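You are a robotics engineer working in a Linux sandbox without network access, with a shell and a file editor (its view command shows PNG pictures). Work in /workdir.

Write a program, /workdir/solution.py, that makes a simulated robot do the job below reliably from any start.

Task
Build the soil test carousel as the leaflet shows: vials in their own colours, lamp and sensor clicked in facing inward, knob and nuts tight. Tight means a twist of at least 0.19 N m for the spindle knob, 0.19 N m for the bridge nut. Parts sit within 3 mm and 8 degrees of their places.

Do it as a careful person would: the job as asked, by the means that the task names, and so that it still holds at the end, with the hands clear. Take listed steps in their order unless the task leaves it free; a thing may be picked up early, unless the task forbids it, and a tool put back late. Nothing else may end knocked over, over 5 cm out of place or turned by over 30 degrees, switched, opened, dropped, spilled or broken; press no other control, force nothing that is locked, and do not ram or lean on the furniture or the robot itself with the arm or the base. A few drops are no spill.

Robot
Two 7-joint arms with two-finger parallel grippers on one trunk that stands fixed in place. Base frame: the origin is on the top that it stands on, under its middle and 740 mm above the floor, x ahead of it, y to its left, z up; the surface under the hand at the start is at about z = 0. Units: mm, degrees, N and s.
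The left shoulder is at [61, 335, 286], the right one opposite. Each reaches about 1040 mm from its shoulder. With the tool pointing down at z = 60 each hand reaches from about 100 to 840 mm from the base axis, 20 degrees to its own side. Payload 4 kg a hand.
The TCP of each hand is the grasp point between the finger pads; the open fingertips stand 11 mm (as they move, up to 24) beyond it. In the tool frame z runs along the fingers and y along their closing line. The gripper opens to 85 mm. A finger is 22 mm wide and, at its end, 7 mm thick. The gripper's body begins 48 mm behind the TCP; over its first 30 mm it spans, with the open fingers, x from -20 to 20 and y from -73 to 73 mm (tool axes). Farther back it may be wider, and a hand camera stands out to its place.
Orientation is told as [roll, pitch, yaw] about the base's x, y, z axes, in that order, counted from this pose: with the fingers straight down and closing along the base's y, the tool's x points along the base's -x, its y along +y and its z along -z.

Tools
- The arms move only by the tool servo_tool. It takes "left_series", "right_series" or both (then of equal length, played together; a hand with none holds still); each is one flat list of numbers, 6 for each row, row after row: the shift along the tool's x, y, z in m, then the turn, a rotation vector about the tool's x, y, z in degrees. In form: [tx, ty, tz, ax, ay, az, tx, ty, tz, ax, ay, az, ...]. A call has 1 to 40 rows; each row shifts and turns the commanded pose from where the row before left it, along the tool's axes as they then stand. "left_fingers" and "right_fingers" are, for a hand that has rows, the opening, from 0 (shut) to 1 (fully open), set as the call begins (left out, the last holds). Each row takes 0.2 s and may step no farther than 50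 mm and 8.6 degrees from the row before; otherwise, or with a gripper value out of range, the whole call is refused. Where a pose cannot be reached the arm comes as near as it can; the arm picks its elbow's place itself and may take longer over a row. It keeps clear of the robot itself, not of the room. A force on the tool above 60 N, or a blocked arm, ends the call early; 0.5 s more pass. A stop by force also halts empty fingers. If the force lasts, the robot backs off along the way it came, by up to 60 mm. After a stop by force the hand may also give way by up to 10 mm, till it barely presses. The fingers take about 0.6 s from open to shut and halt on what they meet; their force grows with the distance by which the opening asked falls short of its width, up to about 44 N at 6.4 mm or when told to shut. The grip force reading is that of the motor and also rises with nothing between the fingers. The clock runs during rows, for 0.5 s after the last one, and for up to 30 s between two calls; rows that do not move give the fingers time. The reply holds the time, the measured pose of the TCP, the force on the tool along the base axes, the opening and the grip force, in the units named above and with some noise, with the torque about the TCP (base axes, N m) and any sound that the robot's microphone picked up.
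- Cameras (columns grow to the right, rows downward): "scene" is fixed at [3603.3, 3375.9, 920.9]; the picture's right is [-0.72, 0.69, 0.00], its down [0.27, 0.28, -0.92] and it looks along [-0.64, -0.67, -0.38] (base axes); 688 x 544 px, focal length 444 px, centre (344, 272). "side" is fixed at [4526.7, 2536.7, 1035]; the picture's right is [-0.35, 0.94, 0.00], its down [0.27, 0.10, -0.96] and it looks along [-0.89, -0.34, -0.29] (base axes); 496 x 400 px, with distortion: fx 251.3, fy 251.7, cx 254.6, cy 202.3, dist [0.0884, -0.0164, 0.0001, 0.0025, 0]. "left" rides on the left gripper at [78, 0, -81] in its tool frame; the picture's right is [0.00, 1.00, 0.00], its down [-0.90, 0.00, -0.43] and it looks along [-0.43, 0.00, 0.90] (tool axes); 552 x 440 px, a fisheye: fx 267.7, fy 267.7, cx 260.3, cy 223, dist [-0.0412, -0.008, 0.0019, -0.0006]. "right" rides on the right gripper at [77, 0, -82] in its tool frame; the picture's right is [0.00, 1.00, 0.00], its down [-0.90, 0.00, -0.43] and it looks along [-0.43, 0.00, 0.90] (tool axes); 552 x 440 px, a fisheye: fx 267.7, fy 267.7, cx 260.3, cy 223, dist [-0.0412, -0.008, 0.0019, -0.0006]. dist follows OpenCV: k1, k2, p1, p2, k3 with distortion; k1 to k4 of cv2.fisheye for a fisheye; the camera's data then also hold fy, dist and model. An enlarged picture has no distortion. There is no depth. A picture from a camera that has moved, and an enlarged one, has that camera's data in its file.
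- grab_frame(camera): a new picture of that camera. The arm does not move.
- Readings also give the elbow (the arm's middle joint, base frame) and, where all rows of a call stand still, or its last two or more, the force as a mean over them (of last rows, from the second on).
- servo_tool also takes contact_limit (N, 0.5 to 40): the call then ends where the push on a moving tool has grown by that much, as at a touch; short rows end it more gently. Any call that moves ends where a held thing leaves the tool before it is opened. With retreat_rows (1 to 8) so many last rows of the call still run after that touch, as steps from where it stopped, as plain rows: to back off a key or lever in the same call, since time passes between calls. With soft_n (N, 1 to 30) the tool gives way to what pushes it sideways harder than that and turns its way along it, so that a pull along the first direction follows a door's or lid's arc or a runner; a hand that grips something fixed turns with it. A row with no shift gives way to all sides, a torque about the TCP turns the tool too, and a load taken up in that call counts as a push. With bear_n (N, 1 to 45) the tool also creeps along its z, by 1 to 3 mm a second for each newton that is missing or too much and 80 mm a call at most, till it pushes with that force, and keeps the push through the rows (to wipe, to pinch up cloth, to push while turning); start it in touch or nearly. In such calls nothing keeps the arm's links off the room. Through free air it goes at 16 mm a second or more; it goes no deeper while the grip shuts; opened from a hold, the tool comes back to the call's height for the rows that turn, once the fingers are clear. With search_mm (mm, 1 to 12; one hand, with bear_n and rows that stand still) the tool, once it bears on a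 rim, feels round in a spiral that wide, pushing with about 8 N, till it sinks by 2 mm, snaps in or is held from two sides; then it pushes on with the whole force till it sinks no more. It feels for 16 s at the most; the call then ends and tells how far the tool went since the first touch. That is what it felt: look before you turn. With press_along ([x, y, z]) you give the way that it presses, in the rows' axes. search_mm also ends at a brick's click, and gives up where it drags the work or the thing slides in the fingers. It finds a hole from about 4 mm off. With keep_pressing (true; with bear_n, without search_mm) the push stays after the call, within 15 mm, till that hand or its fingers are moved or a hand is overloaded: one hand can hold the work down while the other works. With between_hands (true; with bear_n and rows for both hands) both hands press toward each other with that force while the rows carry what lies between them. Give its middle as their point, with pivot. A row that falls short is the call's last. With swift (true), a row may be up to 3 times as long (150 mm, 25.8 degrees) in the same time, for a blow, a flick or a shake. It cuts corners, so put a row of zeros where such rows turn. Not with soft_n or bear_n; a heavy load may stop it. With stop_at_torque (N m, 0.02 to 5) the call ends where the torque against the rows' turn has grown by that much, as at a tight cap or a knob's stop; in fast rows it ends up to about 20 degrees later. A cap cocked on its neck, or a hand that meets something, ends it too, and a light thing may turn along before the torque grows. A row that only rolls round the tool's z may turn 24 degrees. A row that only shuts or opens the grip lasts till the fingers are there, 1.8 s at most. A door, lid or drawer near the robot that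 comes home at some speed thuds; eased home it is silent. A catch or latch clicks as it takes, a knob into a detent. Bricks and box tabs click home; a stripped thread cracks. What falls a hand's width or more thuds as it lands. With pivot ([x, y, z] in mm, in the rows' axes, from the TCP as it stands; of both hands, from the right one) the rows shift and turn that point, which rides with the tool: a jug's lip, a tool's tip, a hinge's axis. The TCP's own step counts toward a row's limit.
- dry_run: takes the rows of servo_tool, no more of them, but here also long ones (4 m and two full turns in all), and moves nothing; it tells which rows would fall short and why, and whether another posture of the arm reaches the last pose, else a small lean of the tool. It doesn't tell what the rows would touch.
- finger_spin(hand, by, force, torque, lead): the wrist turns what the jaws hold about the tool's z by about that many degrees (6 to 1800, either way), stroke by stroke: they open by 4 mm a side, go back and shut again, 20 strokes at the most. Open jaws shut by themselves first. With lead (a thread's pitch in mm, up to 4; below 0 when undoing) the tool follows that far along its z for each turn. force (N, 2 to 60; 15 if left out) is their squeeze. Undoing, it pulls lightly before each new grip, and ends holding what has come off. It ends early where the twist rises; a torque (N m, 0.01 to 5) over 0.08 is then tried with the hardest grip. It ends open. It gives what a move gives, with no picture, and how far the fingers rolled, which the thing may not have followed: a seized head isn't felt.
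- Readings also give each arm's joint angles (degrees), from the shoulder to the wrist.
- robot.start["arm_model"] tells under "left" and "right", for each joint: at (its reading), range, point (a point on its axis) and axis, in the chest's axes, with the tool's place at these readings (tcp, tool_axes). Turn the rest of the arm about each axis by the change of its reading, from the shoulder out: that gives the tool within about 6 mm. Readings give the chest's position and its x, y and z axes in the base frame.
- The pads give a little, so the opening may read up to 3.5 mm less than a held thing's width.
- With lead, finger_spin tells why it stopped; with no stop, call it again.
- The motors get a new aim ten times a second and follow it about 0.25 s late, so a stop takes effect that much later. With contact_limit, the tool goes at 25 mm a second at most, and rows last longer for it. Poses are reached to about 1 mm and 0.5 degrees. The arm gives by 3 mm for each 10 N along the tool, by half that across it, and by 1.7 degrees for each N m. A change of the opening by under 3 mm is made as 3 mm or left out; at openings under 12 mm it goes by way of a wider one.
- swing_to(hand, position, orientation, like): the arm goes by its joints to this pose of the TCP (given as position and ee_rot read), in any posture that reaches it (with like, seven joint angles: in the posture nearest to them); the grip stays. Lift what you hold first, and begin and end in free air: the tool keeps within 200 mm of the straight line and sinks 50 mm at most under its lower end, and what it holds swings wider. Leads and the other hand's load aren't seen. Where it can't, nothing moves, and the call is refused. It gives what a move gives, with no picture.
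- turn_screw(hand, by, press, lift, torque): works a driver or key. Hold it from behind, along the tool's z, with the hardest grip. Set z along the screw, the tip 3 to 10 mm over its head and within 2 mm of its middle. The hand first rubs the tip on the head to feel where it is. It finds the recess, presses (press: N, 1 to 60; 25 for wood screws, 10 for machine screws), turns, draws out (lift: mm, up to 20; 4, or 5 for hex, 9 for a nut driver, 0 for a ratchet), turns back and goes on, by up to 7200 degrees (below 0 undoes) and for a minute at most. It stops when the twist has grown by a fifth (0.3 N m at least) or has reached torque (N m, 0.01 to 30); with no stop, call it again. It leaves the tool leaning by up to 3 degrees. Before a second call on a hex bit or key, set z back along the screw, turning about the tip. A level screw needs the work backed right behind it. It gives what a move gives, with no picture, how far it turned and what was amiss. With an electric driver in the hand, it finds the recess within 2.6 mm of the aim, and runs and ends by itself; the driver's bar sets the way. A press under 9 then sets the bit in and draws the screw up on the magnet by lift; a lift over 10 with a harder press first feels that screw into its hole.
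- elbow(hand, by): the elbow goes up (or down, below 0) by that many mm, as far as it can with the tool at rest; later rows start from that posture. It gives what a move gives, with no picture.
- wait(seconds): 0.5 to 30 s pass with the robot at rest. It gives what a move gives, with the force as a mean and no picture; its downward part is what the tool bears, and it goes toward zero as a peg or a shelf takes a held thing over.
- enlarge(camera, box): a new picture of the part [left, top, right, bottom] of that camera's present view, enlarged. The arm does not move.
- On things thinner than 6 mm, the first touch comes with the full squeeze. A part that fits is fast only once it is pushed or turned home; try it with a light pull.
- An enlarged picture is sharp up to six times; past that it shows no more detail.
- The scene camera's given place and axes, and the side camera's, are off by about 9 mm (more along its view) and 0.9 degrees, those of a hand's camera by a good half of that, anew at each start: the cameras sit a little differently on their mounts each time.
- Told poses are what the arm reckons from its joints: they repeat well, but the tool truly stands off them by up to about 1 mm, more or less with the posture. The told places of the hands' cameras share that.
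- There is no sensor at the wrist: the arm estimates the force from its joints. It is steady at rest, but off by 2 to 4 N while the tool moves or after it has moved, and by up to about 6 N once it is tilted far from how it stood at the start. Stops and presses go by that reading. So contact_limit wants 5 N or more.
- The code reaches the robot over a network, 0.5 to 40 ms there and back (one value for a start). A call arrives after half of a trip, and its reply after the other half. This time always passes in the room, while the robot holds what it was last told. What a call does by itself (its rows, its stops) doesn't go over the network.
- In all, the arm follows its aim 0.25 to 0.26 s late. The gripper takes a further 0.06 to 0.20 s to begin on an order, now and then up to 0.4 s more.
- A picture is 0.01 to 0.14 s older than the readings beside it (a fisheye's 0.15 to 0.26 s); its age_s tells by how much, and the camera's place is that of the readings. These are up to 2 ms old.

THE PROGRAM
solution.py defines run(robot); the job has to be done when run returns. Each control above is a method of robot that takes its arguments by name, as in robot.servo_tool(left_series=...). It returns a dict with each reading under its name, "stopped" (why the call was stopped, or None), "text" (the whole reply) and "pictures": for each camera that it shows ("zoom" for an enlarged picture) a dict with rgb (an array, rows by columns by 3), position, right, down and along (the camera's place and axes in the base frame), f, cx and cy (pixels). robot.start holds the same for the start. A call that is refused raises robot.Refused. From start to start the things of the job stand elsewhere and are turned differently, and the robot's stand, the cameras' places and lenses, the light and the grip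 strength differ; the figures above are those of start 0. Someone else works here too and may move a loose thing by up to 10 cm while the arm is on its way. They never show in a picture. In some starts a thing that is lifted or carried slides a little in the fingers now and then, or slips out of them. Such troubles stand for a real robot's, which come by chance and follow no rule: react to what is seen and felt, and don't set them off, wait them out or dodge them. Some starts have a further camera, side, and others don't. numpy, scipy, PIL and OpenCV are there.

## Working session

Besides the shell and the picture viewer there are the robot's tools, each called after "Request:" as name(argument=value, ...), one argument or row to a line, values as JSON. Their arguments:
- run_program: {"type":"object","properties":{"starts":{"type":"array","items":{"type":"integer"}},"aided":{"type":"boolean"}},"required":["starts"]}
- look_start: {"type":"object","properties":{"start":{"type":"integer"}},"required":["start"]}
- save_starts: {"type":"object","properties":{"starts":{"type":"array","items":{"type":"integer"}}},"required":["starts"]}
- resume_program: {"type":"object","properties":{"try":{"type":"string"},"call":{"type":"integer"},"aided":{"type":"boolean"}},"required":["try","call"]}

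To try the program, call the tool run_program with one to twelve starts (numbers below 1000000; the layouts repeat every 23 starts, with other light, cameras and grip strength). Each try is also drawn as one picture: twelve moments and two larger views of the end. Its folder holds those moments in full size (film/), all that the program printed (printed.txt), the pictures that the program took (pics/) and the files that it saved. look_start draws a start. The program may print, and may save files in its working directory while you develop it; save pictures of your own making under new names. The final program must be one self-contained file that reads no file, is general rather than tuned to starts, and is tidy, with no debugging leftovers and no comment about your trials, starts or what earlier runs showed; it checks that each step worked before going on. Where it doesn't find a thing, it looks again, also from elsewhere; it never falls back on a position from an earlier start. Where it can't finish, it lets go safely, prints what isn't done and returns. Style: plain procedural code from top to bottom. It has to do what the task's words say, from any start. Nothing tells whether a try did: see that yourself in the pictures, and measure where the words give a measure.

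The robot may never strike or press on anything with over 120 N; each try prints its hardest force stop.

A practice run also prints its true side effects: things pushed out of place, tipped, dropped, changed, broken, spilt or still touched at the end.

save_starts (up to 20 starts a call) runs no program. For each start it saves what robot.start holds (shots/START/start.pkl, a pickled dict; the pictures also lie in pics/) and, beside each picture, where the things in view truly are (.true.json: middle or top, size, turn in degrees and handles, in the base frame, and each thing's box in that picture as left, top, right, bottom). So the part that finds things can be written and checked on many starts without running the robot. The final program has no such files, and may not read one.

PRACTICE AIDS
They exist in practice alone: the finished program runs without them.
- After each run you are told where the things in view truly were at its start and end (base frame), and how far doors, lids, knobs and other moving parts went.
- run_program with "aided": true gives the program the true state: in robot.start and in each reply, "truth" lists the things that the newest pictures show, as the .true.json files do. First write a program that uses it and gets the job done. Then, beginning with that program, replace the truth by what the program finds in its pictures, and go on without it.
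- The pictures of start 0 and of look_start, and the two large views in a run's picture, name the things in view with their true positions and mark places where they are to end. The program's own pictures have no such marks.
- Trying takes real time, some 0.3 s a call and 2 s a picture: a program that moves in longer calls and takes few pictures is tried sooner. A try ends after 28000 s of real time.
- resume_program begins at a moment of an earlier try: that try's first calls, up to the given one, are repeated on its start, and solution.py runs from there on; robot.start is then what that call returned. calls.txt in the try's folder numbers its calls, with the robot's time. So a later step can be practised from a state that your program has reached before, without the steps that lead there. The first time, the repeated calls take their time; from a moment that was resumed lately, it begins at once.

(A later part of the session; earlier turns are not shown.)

View /workdir/pics/m.png

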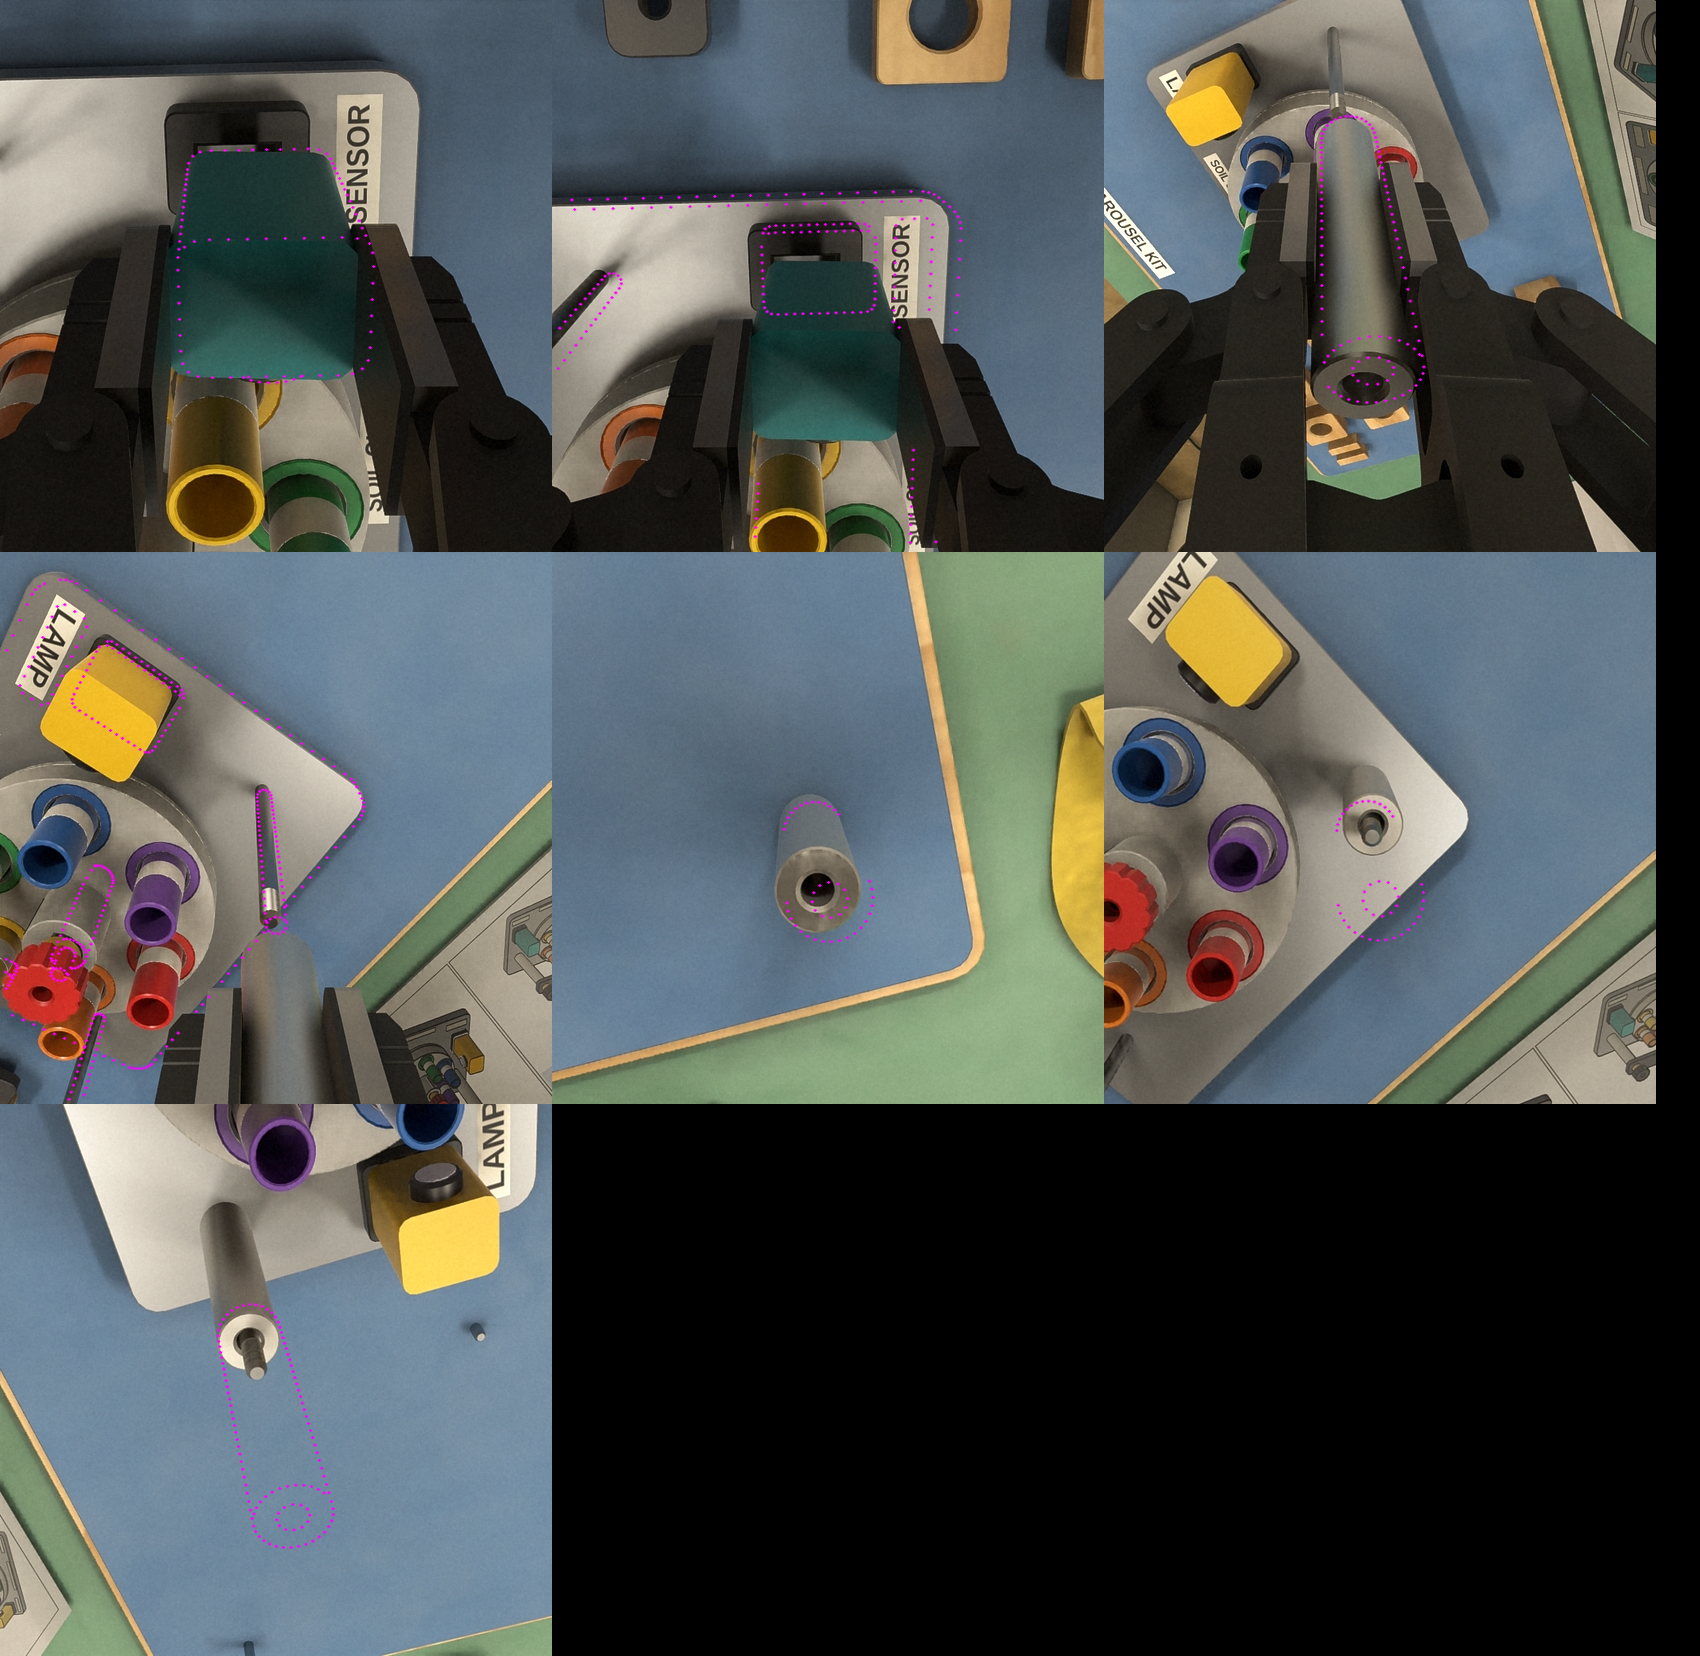

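```bash
cd /workdir; wc -l src/*.py; ls runs | tail -20; cat src/p1_shapes.py
```

```text
  358 src/p1_shapes.py
  197 src/p2_motion.py
  126 src/p3_camera.py
  181 src/p4_vision.py
  198 src/p5_search.py
  209 src/p6_plan.py
  115 src/p7_track.py
  308 src/p8_hands.py
   36 src/p9_run.py
 1728 total
012_start10
012_start12
012_start13
012_start19
012_start2
012_start20
012_start3
012_start4
012_start5
012_start7
012_start8
013_start1
013_start6
014_start6
015_start1
016_start1
017_start0
017_start1
017_start3
017_start6
"""Builds the soil test carousel.

Every thing is a set of convex solids. The hand cameras find a thing by its colours and measure it
by its edges; a height map of all things keeps the hands clear. A part that cannot be taken the way
it has to go in is first set down in a better pose. Lengths are mm, angles degrees, poses 4 x 4.
The kit's frame has its origin on the table under the spindle, x away from the leaflet and
y toward the sensor.
"""
import functools
import itertools
import math

import cv2
import numpy as np
from scipy.ndimage import gaussian_filter
from scipy.spatial.transform import Rotation

# ---------------------------------------------------------------- poses

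X, Y, Z = np.eye(3)
STILL = np.eye(4)
RANDOM = np.random.default_rng(0)


def shift(x=0.0, y=0.0, z=0.0):
    pose = np.eye(4)
    pose[:3, 3] = x, y, z
    return pose


def turn(vector):
    """The pose turned by a rotation vector in degrees."""
    pose = np.eye(4)
    pose[:3, :3] = Rotation.from_rotvec(vector, degrees=True).as_matrix()
    return pose


def inverse(pose):
    return np.linalg.inv(pose)


def carried(pose, points):
    """Points moved by a pose, or by each of a stack of poses."""
    moved = np.asarray(points, float) @ np.swapaxes(pose[..., :3, :3], -1, -2)
    return moved + (pose[:3, 3] if pose.ndim == 2 else pose[:, None, :3, 3])


def length(vectors):
    return np.sqrt(np.square(vectors).sum(-1))


def unit(vectors):
    return vectors / np.maximum(length(vectors), 1e-9)[..., None]


def angle_between(a, b):
    return np.degrees(np.arccos(np.clip((unit(a) * unit(b)).sum(-1), -1, 1)))


def turn_of(pose):
    return Rotation.from_matrix(pose[:3, :3]).as_rotvec(degrees=True)


def wrapped(angle):
    return (angle + 180) % 360 - 180


def nudged(pose, step, pivot):
    """The pose shifted by step[:3] and turned by step[3:] (radians) about the pivot."""
    return shift(*(pivot + step[:3])) @ turn(np.degrees(step[3:])) @ shift(*-pivot) @ pose


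# ---------------------------------------------------------------- solids

def oblong(a, b, corner=0.0):
    """The outline of a rectangle with half sides a, b and round corners."""
    steps = 0 if corner == 0 else 3 if corner < 4 else 8 if corner < 20 else 16
    ring = []
    for quarter, (sx, sy) in enumerate([(1, 1), (-1, 1), (-1, -1), (1, -1)]):
        for t in np.linspace(quarter, quarter + 1, steps + 1) * math.pi / 2:
            ring.append([sx * (a - corner) + corner * math.cos(t), sy * (b - corner) + corner * math.sin(t)])
    ring = np.array(ring)
    return ring[length(ring - np.roll(ring, 1, 0)) > 1e-6]


def circle(radius):
    return oblong(radius, radius, radius) * 1.002


def outline(points):
    return cv2.convexHull(np.float32(points))[:, 0].astype(float)


def solid(colour, ring, low, high, pose=STILL, taper=1.0, shown='all', spacing=2.5):
    """A convex solid over an outline, with its planes and with points on its edges and faces.

    shown is 'top' for a mark on a face, 'side' for a band and 'none' for a mere obstacle.
    """
    n = len(ring)
    foot = carried(pose, np.c_[ring, np.full(n, low)])
    head = carried(pose, np.c_[ring * taper, np.full(n, high)])
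    up, after = pose[:3, 2], np.roll(np.arange(n), -1)
    normals = unit(np.cross(foot[after] - foot, head - foot))
    planes = np.vstack([np.c_[normals, (normals * foot).sum(1)], [*up, up @ head[0]], [*-up, -up @ foot[0]]])
    sides = normals * (shown in ('all', 'side'))
    top, bottom = up * (shown in ('all', 'top')), -up * (shown == 'all')

    edges = []
    for i, j in enumerate(after):
        rise = unit(head[i] + head[j] - foot[i] - foot[j])
        run = unit(foot[j] - foot[i])
        for start, end, first, second, into_first, into_second in [
                (head[i], head[j], sides[i], top, -rise, np.cross(up, run)),
                (foot[i], foot[j], sides[i], bottom, rise, np.cross(up, run)),
                (foot[j], head[j], sides[i], sides[j], -run, unit(foot[after[j]] - foot[j]))]:
            if first.any() or second.any():
                count = max(1, round(length(end - start) / spacing))
                edges += [[start + (end - start) * (k + 0.5) / count, unit(end - start),
                           first, second, into_first, into_second] for k in range(count)]

    skin = []
    middle = head.mean(0)
    walls = length(np.cross(foot[after] - foot + head[after] - head, head - foot)) / 2
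    lids = length(np.cross(head - middle, head[after] - middle)) / 2
    for face, areas in [('side', walls), ('top', lids), ('bottom', lids / taper ** 2)]:
        count = math.ceil(areas.sum() / (1.4 * spacing) ** 2) if shown in (face, 'all', 'none') else 0
        u = (np.arange(count)[:, None] + 0.5) / max(count, 1)
        v = np.interp(np.arange(count) * 0.618034 % 1, np.r_[0, areas.cumsum()] / areas.sum(), np.arange(n + 1))
        i, part = v.astype(int), (v % 1)[:, None]
        under, over = (rim[i] * (1 - part) + rim[after[i]] * part for rim in (foot, head))
        if face == 'side':
            skin.append(np.stack([under + (over - under) * u, normals[i]], 1))
        else:
            centre, rim, normal = (middle, over, up) if face == 'top' else (foot.mean(0), under, -up)
            skin.append(np.stack([centre + (rim - centre) * np.sqrt(u), 0 * rim + normal], 1))

    corners = np.vstack([foot, head])
    return dict(colour=colour, shown=shown, corners=corners, planes=planes, centre=corners.mean(0),
                radius=length(corners - corners.mean(0)).max(), area=(1.4 * spacing) ** 2,
                edges=np.array(edges).reshape(-1, 6, 3), skin=np.vstack(skin))


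def mark(colour, ring, height, pose=STILL, spacing=2.5):
    return solid(colour, ring, height - 0.6, height, pose, shown='top', spacing=spacing)


def shape(solids, **facts):
    """Solids joined into one thing; a later solid covers an earlier one."""
    skins = []
    for i, piece in enumerate(solids):
        keep = np.ones(len(piece['skin']), bool)
        for j, other in enumerate(solids):
            if j > i or (j < i and other['shown'] == 'all' and piece['shown'] == 'all'):
                keep &= (piece['skin'][:, 0] @ other['planes'][:, :3].T - other['planes'][:, 3]).max(1) > 0.12
        skins.append(piece['skin'][keep])
    corners = np.vstack([piece['corners'] for piece in solids])
    centre = (corners.min(0) + corners.max(0)) / 2
    return dict(solids=solids, corners=corners, centre=centre, radius=length(corners - centre).max(),
                edges=np.vstack([piece['edges'] for piece in solids]), skin=np.vstack(skins),
                edge_colour=np.concatenate([[piece['colour']] * len(piece['edges']) for piece in solids]),
                skin_colour=np.concatenate([[piece['colour']] * len(s) for piece, s in zip(solids, skins)]),
                skin_area=np.concatenate([[piece['area']] * len(s) for piece, s in zip(solids, skins)]), **facts)


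def hidden(points, eye, scene):
    """Which points the scene, a list of (shape, pose), hides from the eye."""
    blocked = np.zeros(len(points), bool)
    sight = unit(points - eye)
    for form, pose in scene:
        offset = carried(pose, form['centre']) - eye
        near = np.flatnonzero(length(np.cross(sight, offset)) < form['radius'])
        if not len(near):
            continue
        back = inverse(pose)
        start, rays = carried(back, eye), (points[near] - eye) @ back[:3, :3].T
        for piece in form['solids']:
            if piece['shown'] not in ('all', 'none'):
                continue
            close = length(np.cross(unit(rays), piece['centre'] - start)) < piece['radius']
            if close.any():
                slope = rays[close] @ piece['planes'][:, :3].T + 1e-9
                cut = (piece['planes'][:, 3] - 0.15 - piece['planes'][:, :3] @ start) / slope
                enter = np.where(slope < 0, cut, 0).max(1).clip(0)
                leave = np.where(slope > 0, cut, 1).min(1).clip(None, 1)
                blocked[near[close]] |= enter < leave
    return blocked


# ---------------------------------------------------------------- the kit

MAT_TOP, PLATE_TOP = 11.0, 26.0
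POST = np.array([-38.8, 74.0])
SOCKET = np.array([26.2, 78.0])
RING_RADIUS = 39.0
RING_ANGLE = dict(green=0, yellow=60, orange=120, red=180, purple=240, blue=300)
FLIP = turn(180 * X)


def ring_place(colour):
    return turn(RING_ANGLE[colour] * Z) @ shift(RING_RADIUS)


def board_shape():
    middle = shift(12.5)
    solids = [solid('wood', oblong(160, 360, 12), 0, 9.5, middle, shown='top', spacing=12),
              mark('mat', oblong(156, 356, 9), 10, middle, spacing=12),
              solid('mat', oblong(156, 356, 9), 0, MAT_TOP, middle, shown='none', spacing=200),
              mark('white', oblong(7.1, 50.1), MAT_TOP + 0.1, shift(156.5), spacing=5),
              solid('wood', oblong(15.8, 15.8, 2), MAT_TOP, 28.5, shift(-92.5, 190), spacing=5)]
    for x in (67.5, 127.5):
        solids += [solid('wood', oblong(18.9, 18.9, 3), MAT_TOP, 22.4, shift(x, y), spacing=5) for y in (150, 205, 260)]
    for y in (-319.5, -300.5, 300.5, 319.5):
        solids.append(solid('wood', oblong(14.6, 4.3), MAT_TOP, 20.7, shift(122.5, y), spacing=5))
    for y in (178, 278):
        solids.append(solid('wood', oblong(19.9, 4.9), MAT_TOP, 24.5, shift(-12.5, y), spacing=5))
    for x, y, radius in [(122.5, -150, 5.5), (52.5, -150, 2), (122.5, -230, 2), (47.5, 315, 2),
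                         (-87.5, -315, 2), (-87.5, 315, 2)]:
        solids.append(solid('steel', circle(radius), MAT_TOP, 19.5, shift(x, y), shown='none'))
    return shape(solids)


def plate_shape():
    solids = [solid('steel', oblong(74.7, 97.6, 10), MAT_TOP, PLATE_TOP - 0.3, shift(-3.8), spacing=6),
              solid('steel', outline(np.minimum(circle(6.85), [4.3, 9])), PLATE_TOP, 82.7, spacing=4),
              solid('steel', circle(2.9), 82.7, 95, spacing=4),
              mark('white', oblong(4.7, 35), PLATE_TOP + 0.1, shift(63.2), spacing=4)]
    for side in (-1, 1):
        socket = shift(SOCKET[0], side * SOCKET[1])
        solids += [solid('steel', circle(2.95), PLATE_TOP, 123, shift(POST[0], side * POST[1]), spacing=4),
                   solid('black', oblong(17, 13, 3), PLATE_TOP, 34.3, socket),
                   mark('white', oblong(5.7, 18.1), PLATE_TOP + 0.1, shift(56.2, side * 74), spacing=4)]
    return shape(solids)


def surroundings_shape():
    """Room for the leaflet on its stand and for the cloth."""
    solids = []
    for k in range(19):
        front = -165 - 8 * k
        solids.append(solid('white', oblong((front + 440) / 2, 310), 0, 14 + 14 * k, shift((front - 440) / 2),
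                            shown='none', spacing=200))
    cloth = outline([(110, -80), (110, 10), (38, 100), (-13, 110), (-92, 84), (-120, -50), (-105, -88), (0, -102)])
    solids += [solid(colour, cloth, 0, height, shift(-122, -496), shown='none', spacing=200)
               for colour, height in [('yellow', 15), ('any', 50)]]
    return shape(solids)


def robot_shape():
    """The trunk and the columns of the arms, in the base frame."""
    return shape([solid('white', circle(radius), 0, 360, shift(x, y), shown='none', spacing=200)
                  for x, y, radius in [(0, 0, 60), (60, 330, 50), (60, -330, 50)]])


def grip(low, high, width, ways=(0,), frame=STILL):
    """A stretch of the frame's z axis by which a part may be held; the ways to close on it count from y."""
    return low, high, width, ways, frame


def end_grips(size, half):
    """Grips from end to end, for a part that lies where the hand has no room across it."""
    return [grip(-half, half, size, (0, 180), shift(z=size / 2) @ turn(angle * Z) @ turn(90 * X)) for angle in (-90, 90)]


def part(solids, key, grips, **facts):
    """A loose part, with its telling colour and its grips.

    It may be round, go in either way up (flips) or look alike from several sides, and goes in with the
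    tool slanted by slant at most. One that is screwed down, or pressed home with the fingers open by
    press, first stands proud of its seat. The telltale is the way from which to see how it is turned.
    """
    usual = dict(round=True, flips=False, sides=1, slant=12, screw=False, press=None, proud=0, telltale=Z, mouth=None)
    return shape(solids, key=key, grips=grips, **{**usual, **facts})


def bearing_shape():
    solids = [solid('steel', circle(16.8), 0.2, 11.8)]
    for face in (STILL, shift(z=12) @ FLIP):
        solids += [mark('red', circle(13.45), 12.02, face, 2), mark('any', circle(9.9), 12.04, face, 2)]
    return part(solids, 'red', [grip(0, 12, 33.4)], flips=True, slant=8, press=22, proud=55)


def carousel_shape():
    solids = [solid('white', circle(54.9), 0.3, 19.8, spacing=5), solid('white', circle(13.3), 19.8, 47.7, spacing=4)]
    for colour in RING_ANGLE:
        solids += [mark(colour, circle(14.45), 20.3, ring_place(colour), 3),
                   mark('any', circle(10.5), 20.35, ring_place(colour), 3)]
    return part(solids, 'white', [grip(20, 48, 26.4, range(0, 360, 30))], round=False, slant=8)


def nut_shape(colour):
    solids = [solid('brass', circle(7.5), 0.4, 11.7, spacing=2), solid(colour, circle(12.7), 11.7, 23.8, spacing=2),
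              mark('any', circle(3.6), 23.82, spacing=2), mark('any', circle(3.5), -0.38, FLIP, 2)]
    return part(solids, colour, [grip(12, 24, 25.2), grip(0, 11, 15)], slant=3, screw=True, proud=6.3)


def vial_shape(colour):
    solids = [solid(colour, circle(8.75), 0.6, 51.8), solid('white', circle(8.9), 22.1, 32.3, shown='side'),
              mark(colour, circle(7), 51.82)]
    return part(solids, colour, [grip(0, 52, 17.8), end_grips(52, 7)[0]], slant=22, mouth=(7.9, 51.8))


def module_shape(colour):
    """The lamp or the sensor, with its lens toward y."""
    lens = shift(z=39) @ turn(-90 * X)
    solids = [solid('brass', oblong(8.9, 3.8, 1), 0.3, 8.1, spacing=2), solid(colour, oblong(14.9, 11.9, 3.5), 8.1, 52.1, spacing=3),
              solid('black', circle(7.7), 11.9, 16.8, lens, spacing=2), mark('white', circle(6.5), 16.9, lens, 2)]
    grips = [grip(8, 52, 30, (90, 270)), grip(32, 46, 28.8, (0, 180), shift(y=2.45)), *end_grips(52, 8)]
    return part(solids, colour, grips, round=False, sides=4, press=0, proud=3, telltale=Y)


def spacer_shape():
    solids = [solid('steel', circle(8.92), 0.4, 80.6, spacing=3),
              mark('black', circle(3.8), 80.62, spacing=2), mark('black', circle(3.8), -0.38, FLIP, 2)]
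    return part(solids, 'steel', [grip(0, 81, 18)], flips=True, slant=22)


def bridge_shape():
    """The bridge, with its length along y."""
    solids = [solid('black', oblong(13.75, 87.7, 5), 0.1, 7.9, spacing=4)]
    for face in (STILL, shift(z=8) @ FLIP):
        solids += [mark('any', circle(radius), 7.92, face @ shift(y=y), 2)
                   for y, radius in [(-POST[1], 4.37), (0, 7), (POST[1], 4.37)]]
    grips = [grip(0, 8, 28, (90, 270), shift(y=y)) for y in (-28, 0, 28)]
    return part(solids, 'black', grips, round=False, flips=True, slant=22)


def funnel_shape():
    solids = [solid('orange', circle(5.65), 0.3, 16), solid('orange', circle(10.3), 16, 38.1, taper=22 / 10.3, spacing=3),
              solid('orange', circle(22), 38.1, 52, spacing=3), mark('orange', circle(19.45), 52.02, spacing=3)]
    return part(solids, 'orange', [grip(38, 52, 44)], slant=32)


# ---------------------------------------------------------------- the hand

def tip_of(opening):
    """How far the fingertips stand beyond the TCP."""
    return math.sqrt(57.5 ** 2 - (opening / 2 - 5.7) ** 2) - 33


@functools.cache
def hand_shape(opening):
    """The hand in the tool's frame, with points on its fingers and on the rest of it."""
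    tip, gap, knee = tip_of(opening), opening / 2, min(76, 65 + opening / 7)
    profiles = [(11, 4, [(gap, tip), (gap + 7, tip), (gap + 7, tip - 38), (gap, tip - 38)]),
                (7.5, 4, [(gap + 6, tip - 5), (gap + 12, tip - 6), (gap + 16, tip - 36), (gap + 6, tip - 38)]),
                (14, 6, [(gap + 1, tip - 40), (gap + 17, tip - 32), (gap + 33, tip - 41), (knee, -66),
                         (knee - 5, -90), (12, -100), (12, -55)]),
                (19.5, 6, [(gap + 1, tip - 46), (gap + 15, tip - 41), (26, -70), (6, -60)])]
    solids = [solid('black', outline(points), -half, half, turn(90 * side * Z) @ turn(90 * X), shown='none', spacing=step)
              for half, step, points in profiles for side in (-1, 1)]
    for ring, low, high, x in [(oblong(20, 42), -80, -47, 0), (oblong(31, 42), -100, -75, 0),
                               (circle(38), -180, -97, 0), (oblong(12, 16), -124, -80, -42),
                               (oblong(18, 15), -124, -80, 81), (oblong(24, 45), -178, -124, 60)]:
        solids.append(solid('black', ring, low, high, shift(x), shown='none', spacing=6))
    solids.append(solid('white', circle(48), -360, -180, shown='none', spacing=15))
    points = [np.vstack([piece['skin'][:, 0], piece['corners']]) for piece in solids]
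    rims = [np.linspace(piece['corners'][i], piece['corners'][i + 4], 6) for piece in solids[:4] for i in range(4)]
    return shape(solids[:8], fingers=np.vstack(points[:4] + rims), body=np.vstack(points[4:]))
```

```bash
cd /workdir; cat src/p2_motion.py src/p3_camera.py
```

```text
# ---------------------------------------------------------------- what is known

HANDS = ('left', 'right')
OTHER = dict(left='right', right='left')
SHOULDER = dict(left=np.array([60.0, 330, 286]), right=np.array([60.0, -330, 286]))
UPPER_ARM, FOREARM, WRIST, LONGEST, SHORTEST = 420.8, 314.4, 309.5, 728.0, 265.0
OPEN = 85
MAP_CORNER, MAP_SIZE = np.array([-300, -900]), (1500, 1800)

shapes = {}   # name -> shape
places = {}   # name -> pose in the base frame, for the things whose place is known
state = {}    # the robot, its last readings, and what is known of each hand


def scene(*without):
    return [(shapes[name], pose) for name, pose in places.items() if name not in without]


def height_maps(*without):
    """The top of everything, widened a little, widened more, and widened for travel."""
    return drawn_maps(tuple((name, pose.tobytes()) for name, pose in places.items() if name not in without))


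@functools.lru_cache(4)
def drawn_maps(things):
    bodies = [carried(np.frombuffer(pose).reshape(4, 4), piece['corners'])
              for name, pose in things for piece in shapes[name]['solids']]
    patches = [(float(corners[:, 2].max()), corners[:, :2]) for corners in bodies]
    tops = np.zeros(MAP_SIZE, np.float32)
    for top, corners in sorted(patches, key=lambda patch: patch[0]):
        ring = cv2.convexHull(np.int32((corners - MAP_CORNER)[:, ::-1] * 8))
        cv2.fillConvexPoly(tops, ring, top, shift=3)
    return [cv2.dilate(tops, cv2.getStructuringElement(form, (size, size)))
            for form, size in [(cv2.MORPH_ELLIPSE, 3), (cv2.MORPH_ELLIPSE, 11), (cv2.MORPH_RECT, 61)]]


def sunk(points, tops):
    """How far the deepest of the points lies under a height map."""
    cell = (points[..., :2] + (0.5 - MAP_CORNER)).astype(int)
    under = tops[cell[..., 0].clip(0, MAP_SIZE[0] - 1), cell[..., 1].clip(0, MAP_SIZE[1] - 1)]
    return (under - points[..., 2]).max(-1)


# ---------------------------------------------------------------- reach

def tool_pose(position, heading, lean=(0, 0)):
    """The tool with its camera toward the heading and its back leaning toward the vector lean."""
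    return shift(*position) @ turn([-lean[1], lean[0], 0]) @ turn(heading * Z) @ FLIP


def posture(hand, poses):
    """Tool poses as wrist distance and bearing from the shoulder, height, lean and twist."""
    x, z = poses[..., :3, 0], poses[..., :3, 2]
    wrist = poses[..., :3, 3] - WRIST * z - SHOULDER[hand]
    bearing = np.degrees(np.arctan2(wrist[..., 1], wrist[..., 0]))
    level = x + (x[..., 2] / np.maximum(1 - z[..., 2], 1e-6))[..., None] * (z - Z)
    twist = wrapped(np.degrees(np.arctan2(level[..., 1], level[..., 0])) - bearing)
    lean = -unit(z[..., :2]) * angle_between(z, -Z)[..., None]
    return np.stack([length(wrist[..., :2]), bearing, poses[..., 2, 3], lean[..., 0], lean[..., 1], twist], -1)


def posed(hand, stance):
    """The tool pose of a posture, drawn in where the arm is too short for it."""
    distance, bearing, height, lean_x, lean_y, twist = stance
    pose = tool_pose([0, 0, height], bearing + twist, (lean_x, lean_y))
    rise = height - WRIST * pose[2, 2] - SHOULDER[hand][2]
    distance = min(distance, math.sqrt(max(LONGEST ** 2 - rise ** 2, 0)))
    pose[:2, 3] = (SHOULDER[hand] + turn(bearing * Z)[:3, 0] * distance + WRIST * pose[:3, 2])[:2]
    return pose


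def strain(hand, poses):
    """How awkward each tool pose is for the arm; infinite out of reach."""
    z = poses[:, :3, 2]
    wrist = poses[:, :3, 3] - WRIST * z - SHOULDER[hand]
    span, way = length(wrist), unit(wrist)
    out = (UPPER_ARM ** 2 - FOREARM ** 2 + span ** 2) / (2 * span)
    elbow = way * out[:, None] + unit(Z - way * way[:, 2:]) * np.sqrt((UPPER_ARM ** 2 - out ** 2).clip(0))[:, None]
    bend = angle_between(wrist - elbow, z)
    stance = posture(hand, poses)
    lean, twist = length(stance[:, 3:5]), np.abs(stance[:, 5])
    cost = ((span - 690).clip(0) / 40 + (bend - 100).clip(0) / 15 + (20 - bend).clip(0) / 10
            + (twist - 110).clip(0) / 50 + (lean / 45) ** 2)
    fits = (span < LONGEST) & (span > SHORTEST) & (stance[:, 0] > 170) & (bend < 113) & (twist < 160) & (lean < 62)
    return np.where(fits & (np.abs(stance[:, 1]) < 115), cost, np.inf)


# ---------------------------------------------------------------- moving

def reading(hand, name):
    return np.array(state['reply'][f'{hand}_{name}'], float)


def told(hand):
    pose = shift(*reading(hand, 'position'))
    pose[:3, :3] = Rotation.from_euler('xyz', reading(hand, 'ee_rot'), degrees=True).as_matrix() @ np.diag([-1, 1, -1])
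    return pose


def apart(a, b):
    """The distance and the angle between two poses."""
    return length(a[:3, 3] - b[:3, 3]), length(turn_of(inverse(a) @ b))


def rows_through(start, poses, step, swing=8.0):
    rows = []
    for goal in poses:
        distance, angle = apart(start, goal)
        count = math.ceil(max(distance / step, angle / swing) - 1e-3)
        move, spin = goal[:3, 3] - start[:3, 3], turn_of(inverse(start) @ goal)
        for k in range(count):
            axes = (start @ turn(spin * k / count))[:3, :3]
            rows.append([*(move @ axes / count / 1000), *(spin / count)])
        start = goal
    return rows


def glide(hand, poses, step=40.0, opening=None, rest=0, loaded=False, **options):
    """Moves straight from pose to pose, then rests for some rows. Tells whether it got there.

    The rows add to the commanded pose, which is kept as the hand's aim; a loaded arm stays short of it.
    """
    arm = state[hand]
    rows = rows_through(arm['aim'], poses, step) + [[0.0] * 6] * rest
    if opening is not None:
        options[f'{hand}_fingers'] = opening / OPEN
    whole = True
    for first in range(0, len(rows), 40):
        series = [float(value) for row in rows[first:first + 40] for value in row]
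        state['reply'] = state['robot'].servo_tool(**{f'{hand}_series': series}, **options)
        if state['reply']['stopped'] or 'out of reach' in state['reply']['text']:
            whole = False
            break
    goal, now = (poses[-1] if poses else arm['aim']), told(hand)
    distance, angle = apart(goal, now)
    arm['aim'] = between(goal, now, 0.25 if poses and not (loaded or options.get('contact_limit')) else 0) if whole else now
    return whole and distance < 4 and angle < 3


def between(a, b, share):
    pose = a @ turn(turn_of(inverse(a) @ b) * share)
    pose[:3, 3] += (b[:3, 3] - a[:3, 3]) * share
    return pose


def settle(hand, goal, point=(0, 0, 0), within=0.3):
    """Corrects the last fraction of a millimetre at a point that rides with the tool."""
    for _ in range(4):
        miss = carried(goal, point) - carried(told(hand), point)
        if length(miss[:2]) < within and abs(miss[2]) < 2 * within:
            return
        glide(hand, [shift(*0.8 * miss) @ state[hand]['aim']], rest=1)


def route(hand, goal, load=()):
    """Poses that lead over everything to the goal; load is the points of what the hand holds."""
    start = state[hand]['aim']
    first, last = posture(hand, start), posture(hand, goal)
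    joint = reading(hand, 'joint angles')[6] * (1 if hand == 'right' else -1)
    first[5] += 360 * round((joint - first[5]) / 360)
    change = last - first
    far = math.hypot(change[0], math.radians(change[1]) * max(first[0], last[0])) + 5 * length(change[3:5])
    count = math.ceil(max(far / 35, (abs(change[1] + change[5]) + length(change[3:5])) / 7.5, 1))
    stances = np.linspace(first, last, count + 1)
    form = hand_shape(OPEN)
    points = np.vstack([form['fingers'][::8], form['body'][::8], [[0, 0, 25]], *load])
    tops = height_maps()[2]
    for _ in range(3):
        stances[:, 2] += (sunk(carried(np.array([posed(hand, s) for s in stances]), points), tops) + 15).clip(0)
        stances[:, 2] = np.minimum(np.maximum.accumulate(stances[:, 2]), np.maximum.accumulate(stances[::-1, 2])[::-1])
    return [posed(hand, stance) for stance in stances] + [goal]


def travel(hand, goal, opening=None, load=(), onward=()):
    """Takes the hand over everything to the goal, if it can also go onward from there."""
    park(OTHER[hand])
    poses = route(hand, goal, load)
    samples = [poses[i] for i in np.unique(np.linspace(0, len(poses) - 1, 14).round().astype(int))]
    rows = rows_through(state[hand]['aim'], [*samples, *onward], 4000, 170)
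    if rows:
        trial = state['robot'].dry_run(**{f'{hand}_series': [float(value) for row in rows for value in row]})
        if 'fall short' in trial['text']:
            return False
    state[hand]['parked'] = False
    if opening is not None and opening > reading(hand, 'width') + 3:
        glide(hand, poses[:1], 45)
    return glide(hand, poses, 45, opening, rest=1)


def park(hand):
    """Lifts the hand away to its own side."""
    side = 1 if hand == 'left' else -1
    if not state[hand]['parked']:
        goal = tool_pose(SHOULDER[hand] + [130, 330 * side, 30], 30 * side)
        state[hand]['parked'] = glide(hand, route(hand, goal), 45)


# ---------------------------------------------------------------- pictures

def camera_pose(picture):
    pose = shift(*picture['position'])
    pose[:3, :3] = Rotation.from_matrix(np.array([picture['right'], picture['down'], picture['along']]).T).as_matrix()
    return pose


def eye_of(view):
    """Where the camera of a view really stood."""
    return view['pose'] @ state[view['hand']]['mount']


def pixels(view, points):
    local = carried(inverse(eye_of(view)), points)
    if 'dist' in view:
        radius = np.maximum(length(local[..., :2]), 1e-9)
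        angle = np.arctan2(radius, local[..., 2])
        scale = angle * np.polyval([*view['dist'][::-1], 1], angle ** 2) / radius
    else:
        scale = 1 / np.maximum(local[..., 2], 1e-3)
    return local[..., :2] * (view['f'] * scale)[..., None] + [view['cx'], view['cy']]


def sampled(image, spots):
    """The image at the given pixels, zero outside it."""
    flat = np.float32(spots.reshape(-1, 2).clip(-9, 9999))
    grid = np.resize(flat, (len(flat) // 1024 + 1, 1024, 2))
    values = cv2.remap(image, grid, None, cv2.INTER_LINEAR)
    return values.reshape(-1, *image.shape[2:])[:len(flat)].reshape(*spots.shape[:-1], *image.shape[2:])


def in_frame(view, spots, margin=2):
    height, width = view['rgb'].shape[:2]
    return ((spots > margin) & (spots < [width - 1 - margin, height - 1 - margin])).all(-1)


def view_of(hand, picture):
    view = {key: picture[key] for key in ('rgb', 'f', 'cx', 'cy')}
    if picture.get('model') == 'fisheye':
        view['dist'] = picture['dist']
    view.update(hand=hand, pose=camera_pose(picture), tool=told(hand), maps={},
                opening=min(OPEN, max(0, round(float(reading(hand, 'width'))))))
    return view


def snap(hand, centre, half):
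    """An enlarged picture of the space within half of the centre."""
    lens = state[hand]['lens']
    whole = dict(lens, pose=told(hand) @ inverse(lens['tool']) @ lens['pose'])
    eye = eye_of(whole)
    middle = pixels(whole, centre)
    radius = max(46, lens['f'] * math.atan2(half, length(centre - eye[:3, 3])))
    size = lens['rgb'].shape[1::-1]
    middle = middle.clip(40, np.array(size) - 40)
    box = [*np.maximum(middle - radius, 0), *np.minimum(middle + radius, size)]
    reply = state['robot'].enlarge(camera=hand, box=[int(round(value)) for value in box])
    return view_of(hand, reply['pictures']['zoom'])


def viewpoints(hand, centre, distance):
    """Tool poses from which the camera sees the centre clear of the fingers, and their costs."""
    home = unit((SHOULDER[hand] - centre)[:2])
    leans = [(0, 0), *(22 * turn(k * 45 * Z)[:2, 0] for k in range(8)), 35 * home, 50 * home]
    poses = np.array([tool_pose(centre, heading, lean) @ shift(-35, 0, 81 - distance)
                      for lean in leans for heading in range(0, 360, 30)])
    form = hand_shape(OPEN)
    points = np.vstack([form['fingers'][::8], form['body'][::8]])
    free = sunk(carried(poses, points), height_maps()[2]) < -15
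    return poses, np.where(free, strain(hand, poses), np.inf)


def look(hands, centre, half, distance, earlier=(), wish=None):
    """A picture of a place, from a side unlike those of the earlier views; None out of reach."""
    choices = []
    for hand in hands:
        poses, costs = viewpoints(hand, centre, distance)
        for pose, cost in zip(poses[np.isfinite(costs)], costs[np.isfinite(costs)]):
            eye = carried(pose, [78, 0, -81])
            cost += 0.7 * state[hand]['parked'] + apart(pose, state[hand]['aim'])[1] / 400
            for view in earlier:
                cost += 3 * max(0, 1 - angle_between(eye - centre, view['pose'][:3, 3] - centre) / 45) ** 2
                cost += max(0, 1 - angle_between(pose[:3, 0], view['tool'][:3, 0]) / 120) * (view['hand'] == hand)
            choices.append((cost + (wish(eye) if wish else 0), len(choices), hand, pose))
    for _, _, hand, pose in sorted(choices)[:6]:
        if travel(hand, pose, OPEN):
            return snap(hand, centre, half)
    return None


# ---------------------------------------------------------------- finding the kit

def kit_guess(views):
    """The kit's pose from wide pictures, by the blue mat on the green table, and how well it matches."""
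    cell, reach = 6, 1300
    axis = np.arange(-reach, reach + 1, cell)
    ground = np.stack([*np.meshgrid(axis, axis, indexing='ij'), np.full((len(axis),) * 2, MAT_TOP)], -1)
    signs, seen = np.zeros((*ground.shape[:2], 2), np.float32), np.zeros(ground.shape[:2], np.float32)
    for view in views:
        spots = pixels(view, ground)
        rgb = sampled(np.float32(view['rgb']), spots)
        red, green, blue = np.moveaxis(np.log(rgb + 8), -1, 0)
        way = unit(ground - view['pose'][:3, 3])
        good = (rgb.max(-1) > 60) & (rgb[..., 0] < 250) & (way[..., 2] < -0.4) & in_frame(view, spots)
        mat = ((blue - red - 0.04) / 0.08).clip(-1, 1) * (green - blue < 0.1) - (green - blue >= 0.1)
        wood = ((red - blue - 0.3) / 0.15).clip(0, 1)
        signs += np.stack([mat, wood], -1) * good[..., None]
        seen += good
    signs /= np.maximum(seen, 1)[..., None]

    x, y = np.meshgrid(*[np.arange(-450, 451, cell)] * 2, indexing='ij')
    def inside(a, b, middle_x, middle_y=0):
        return (np.abs(x - middle_x) < a) & (np.abs(y - middle_y) < b)
    racks = sum(inside(19, 19, a, b) for a in (67.5, 127.5) for b in (150, 205, 260))
    mat = 2.0 * inside(155, 352, 12.5) - inside(195, 392, 12.5) - 2 * inside(75, 97.5, -4) - 2 * racks
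    pattern = np.float32(np.stack([mat, 4 * racks], -1))
    best = (-np.inf, None)
    for angle in range(0, 360, 3):
        spin = cv2.getRotationMatrix2D((75, 75), angle, 1)
        match = cv2.matchTemplate(signs, cv2.warpAffine(pattern, spin, x.shape), cv2.TM_CCORR)
        _, score, _, (column, row) = cv2.minMaxLoc(match)
        if score > best[0]:
            best = (score, shift(axis[row + 75], axis[column + 75]) @ turn(angle * Z))
    return best[1], best[0] / np.abs(mat).sum()
```

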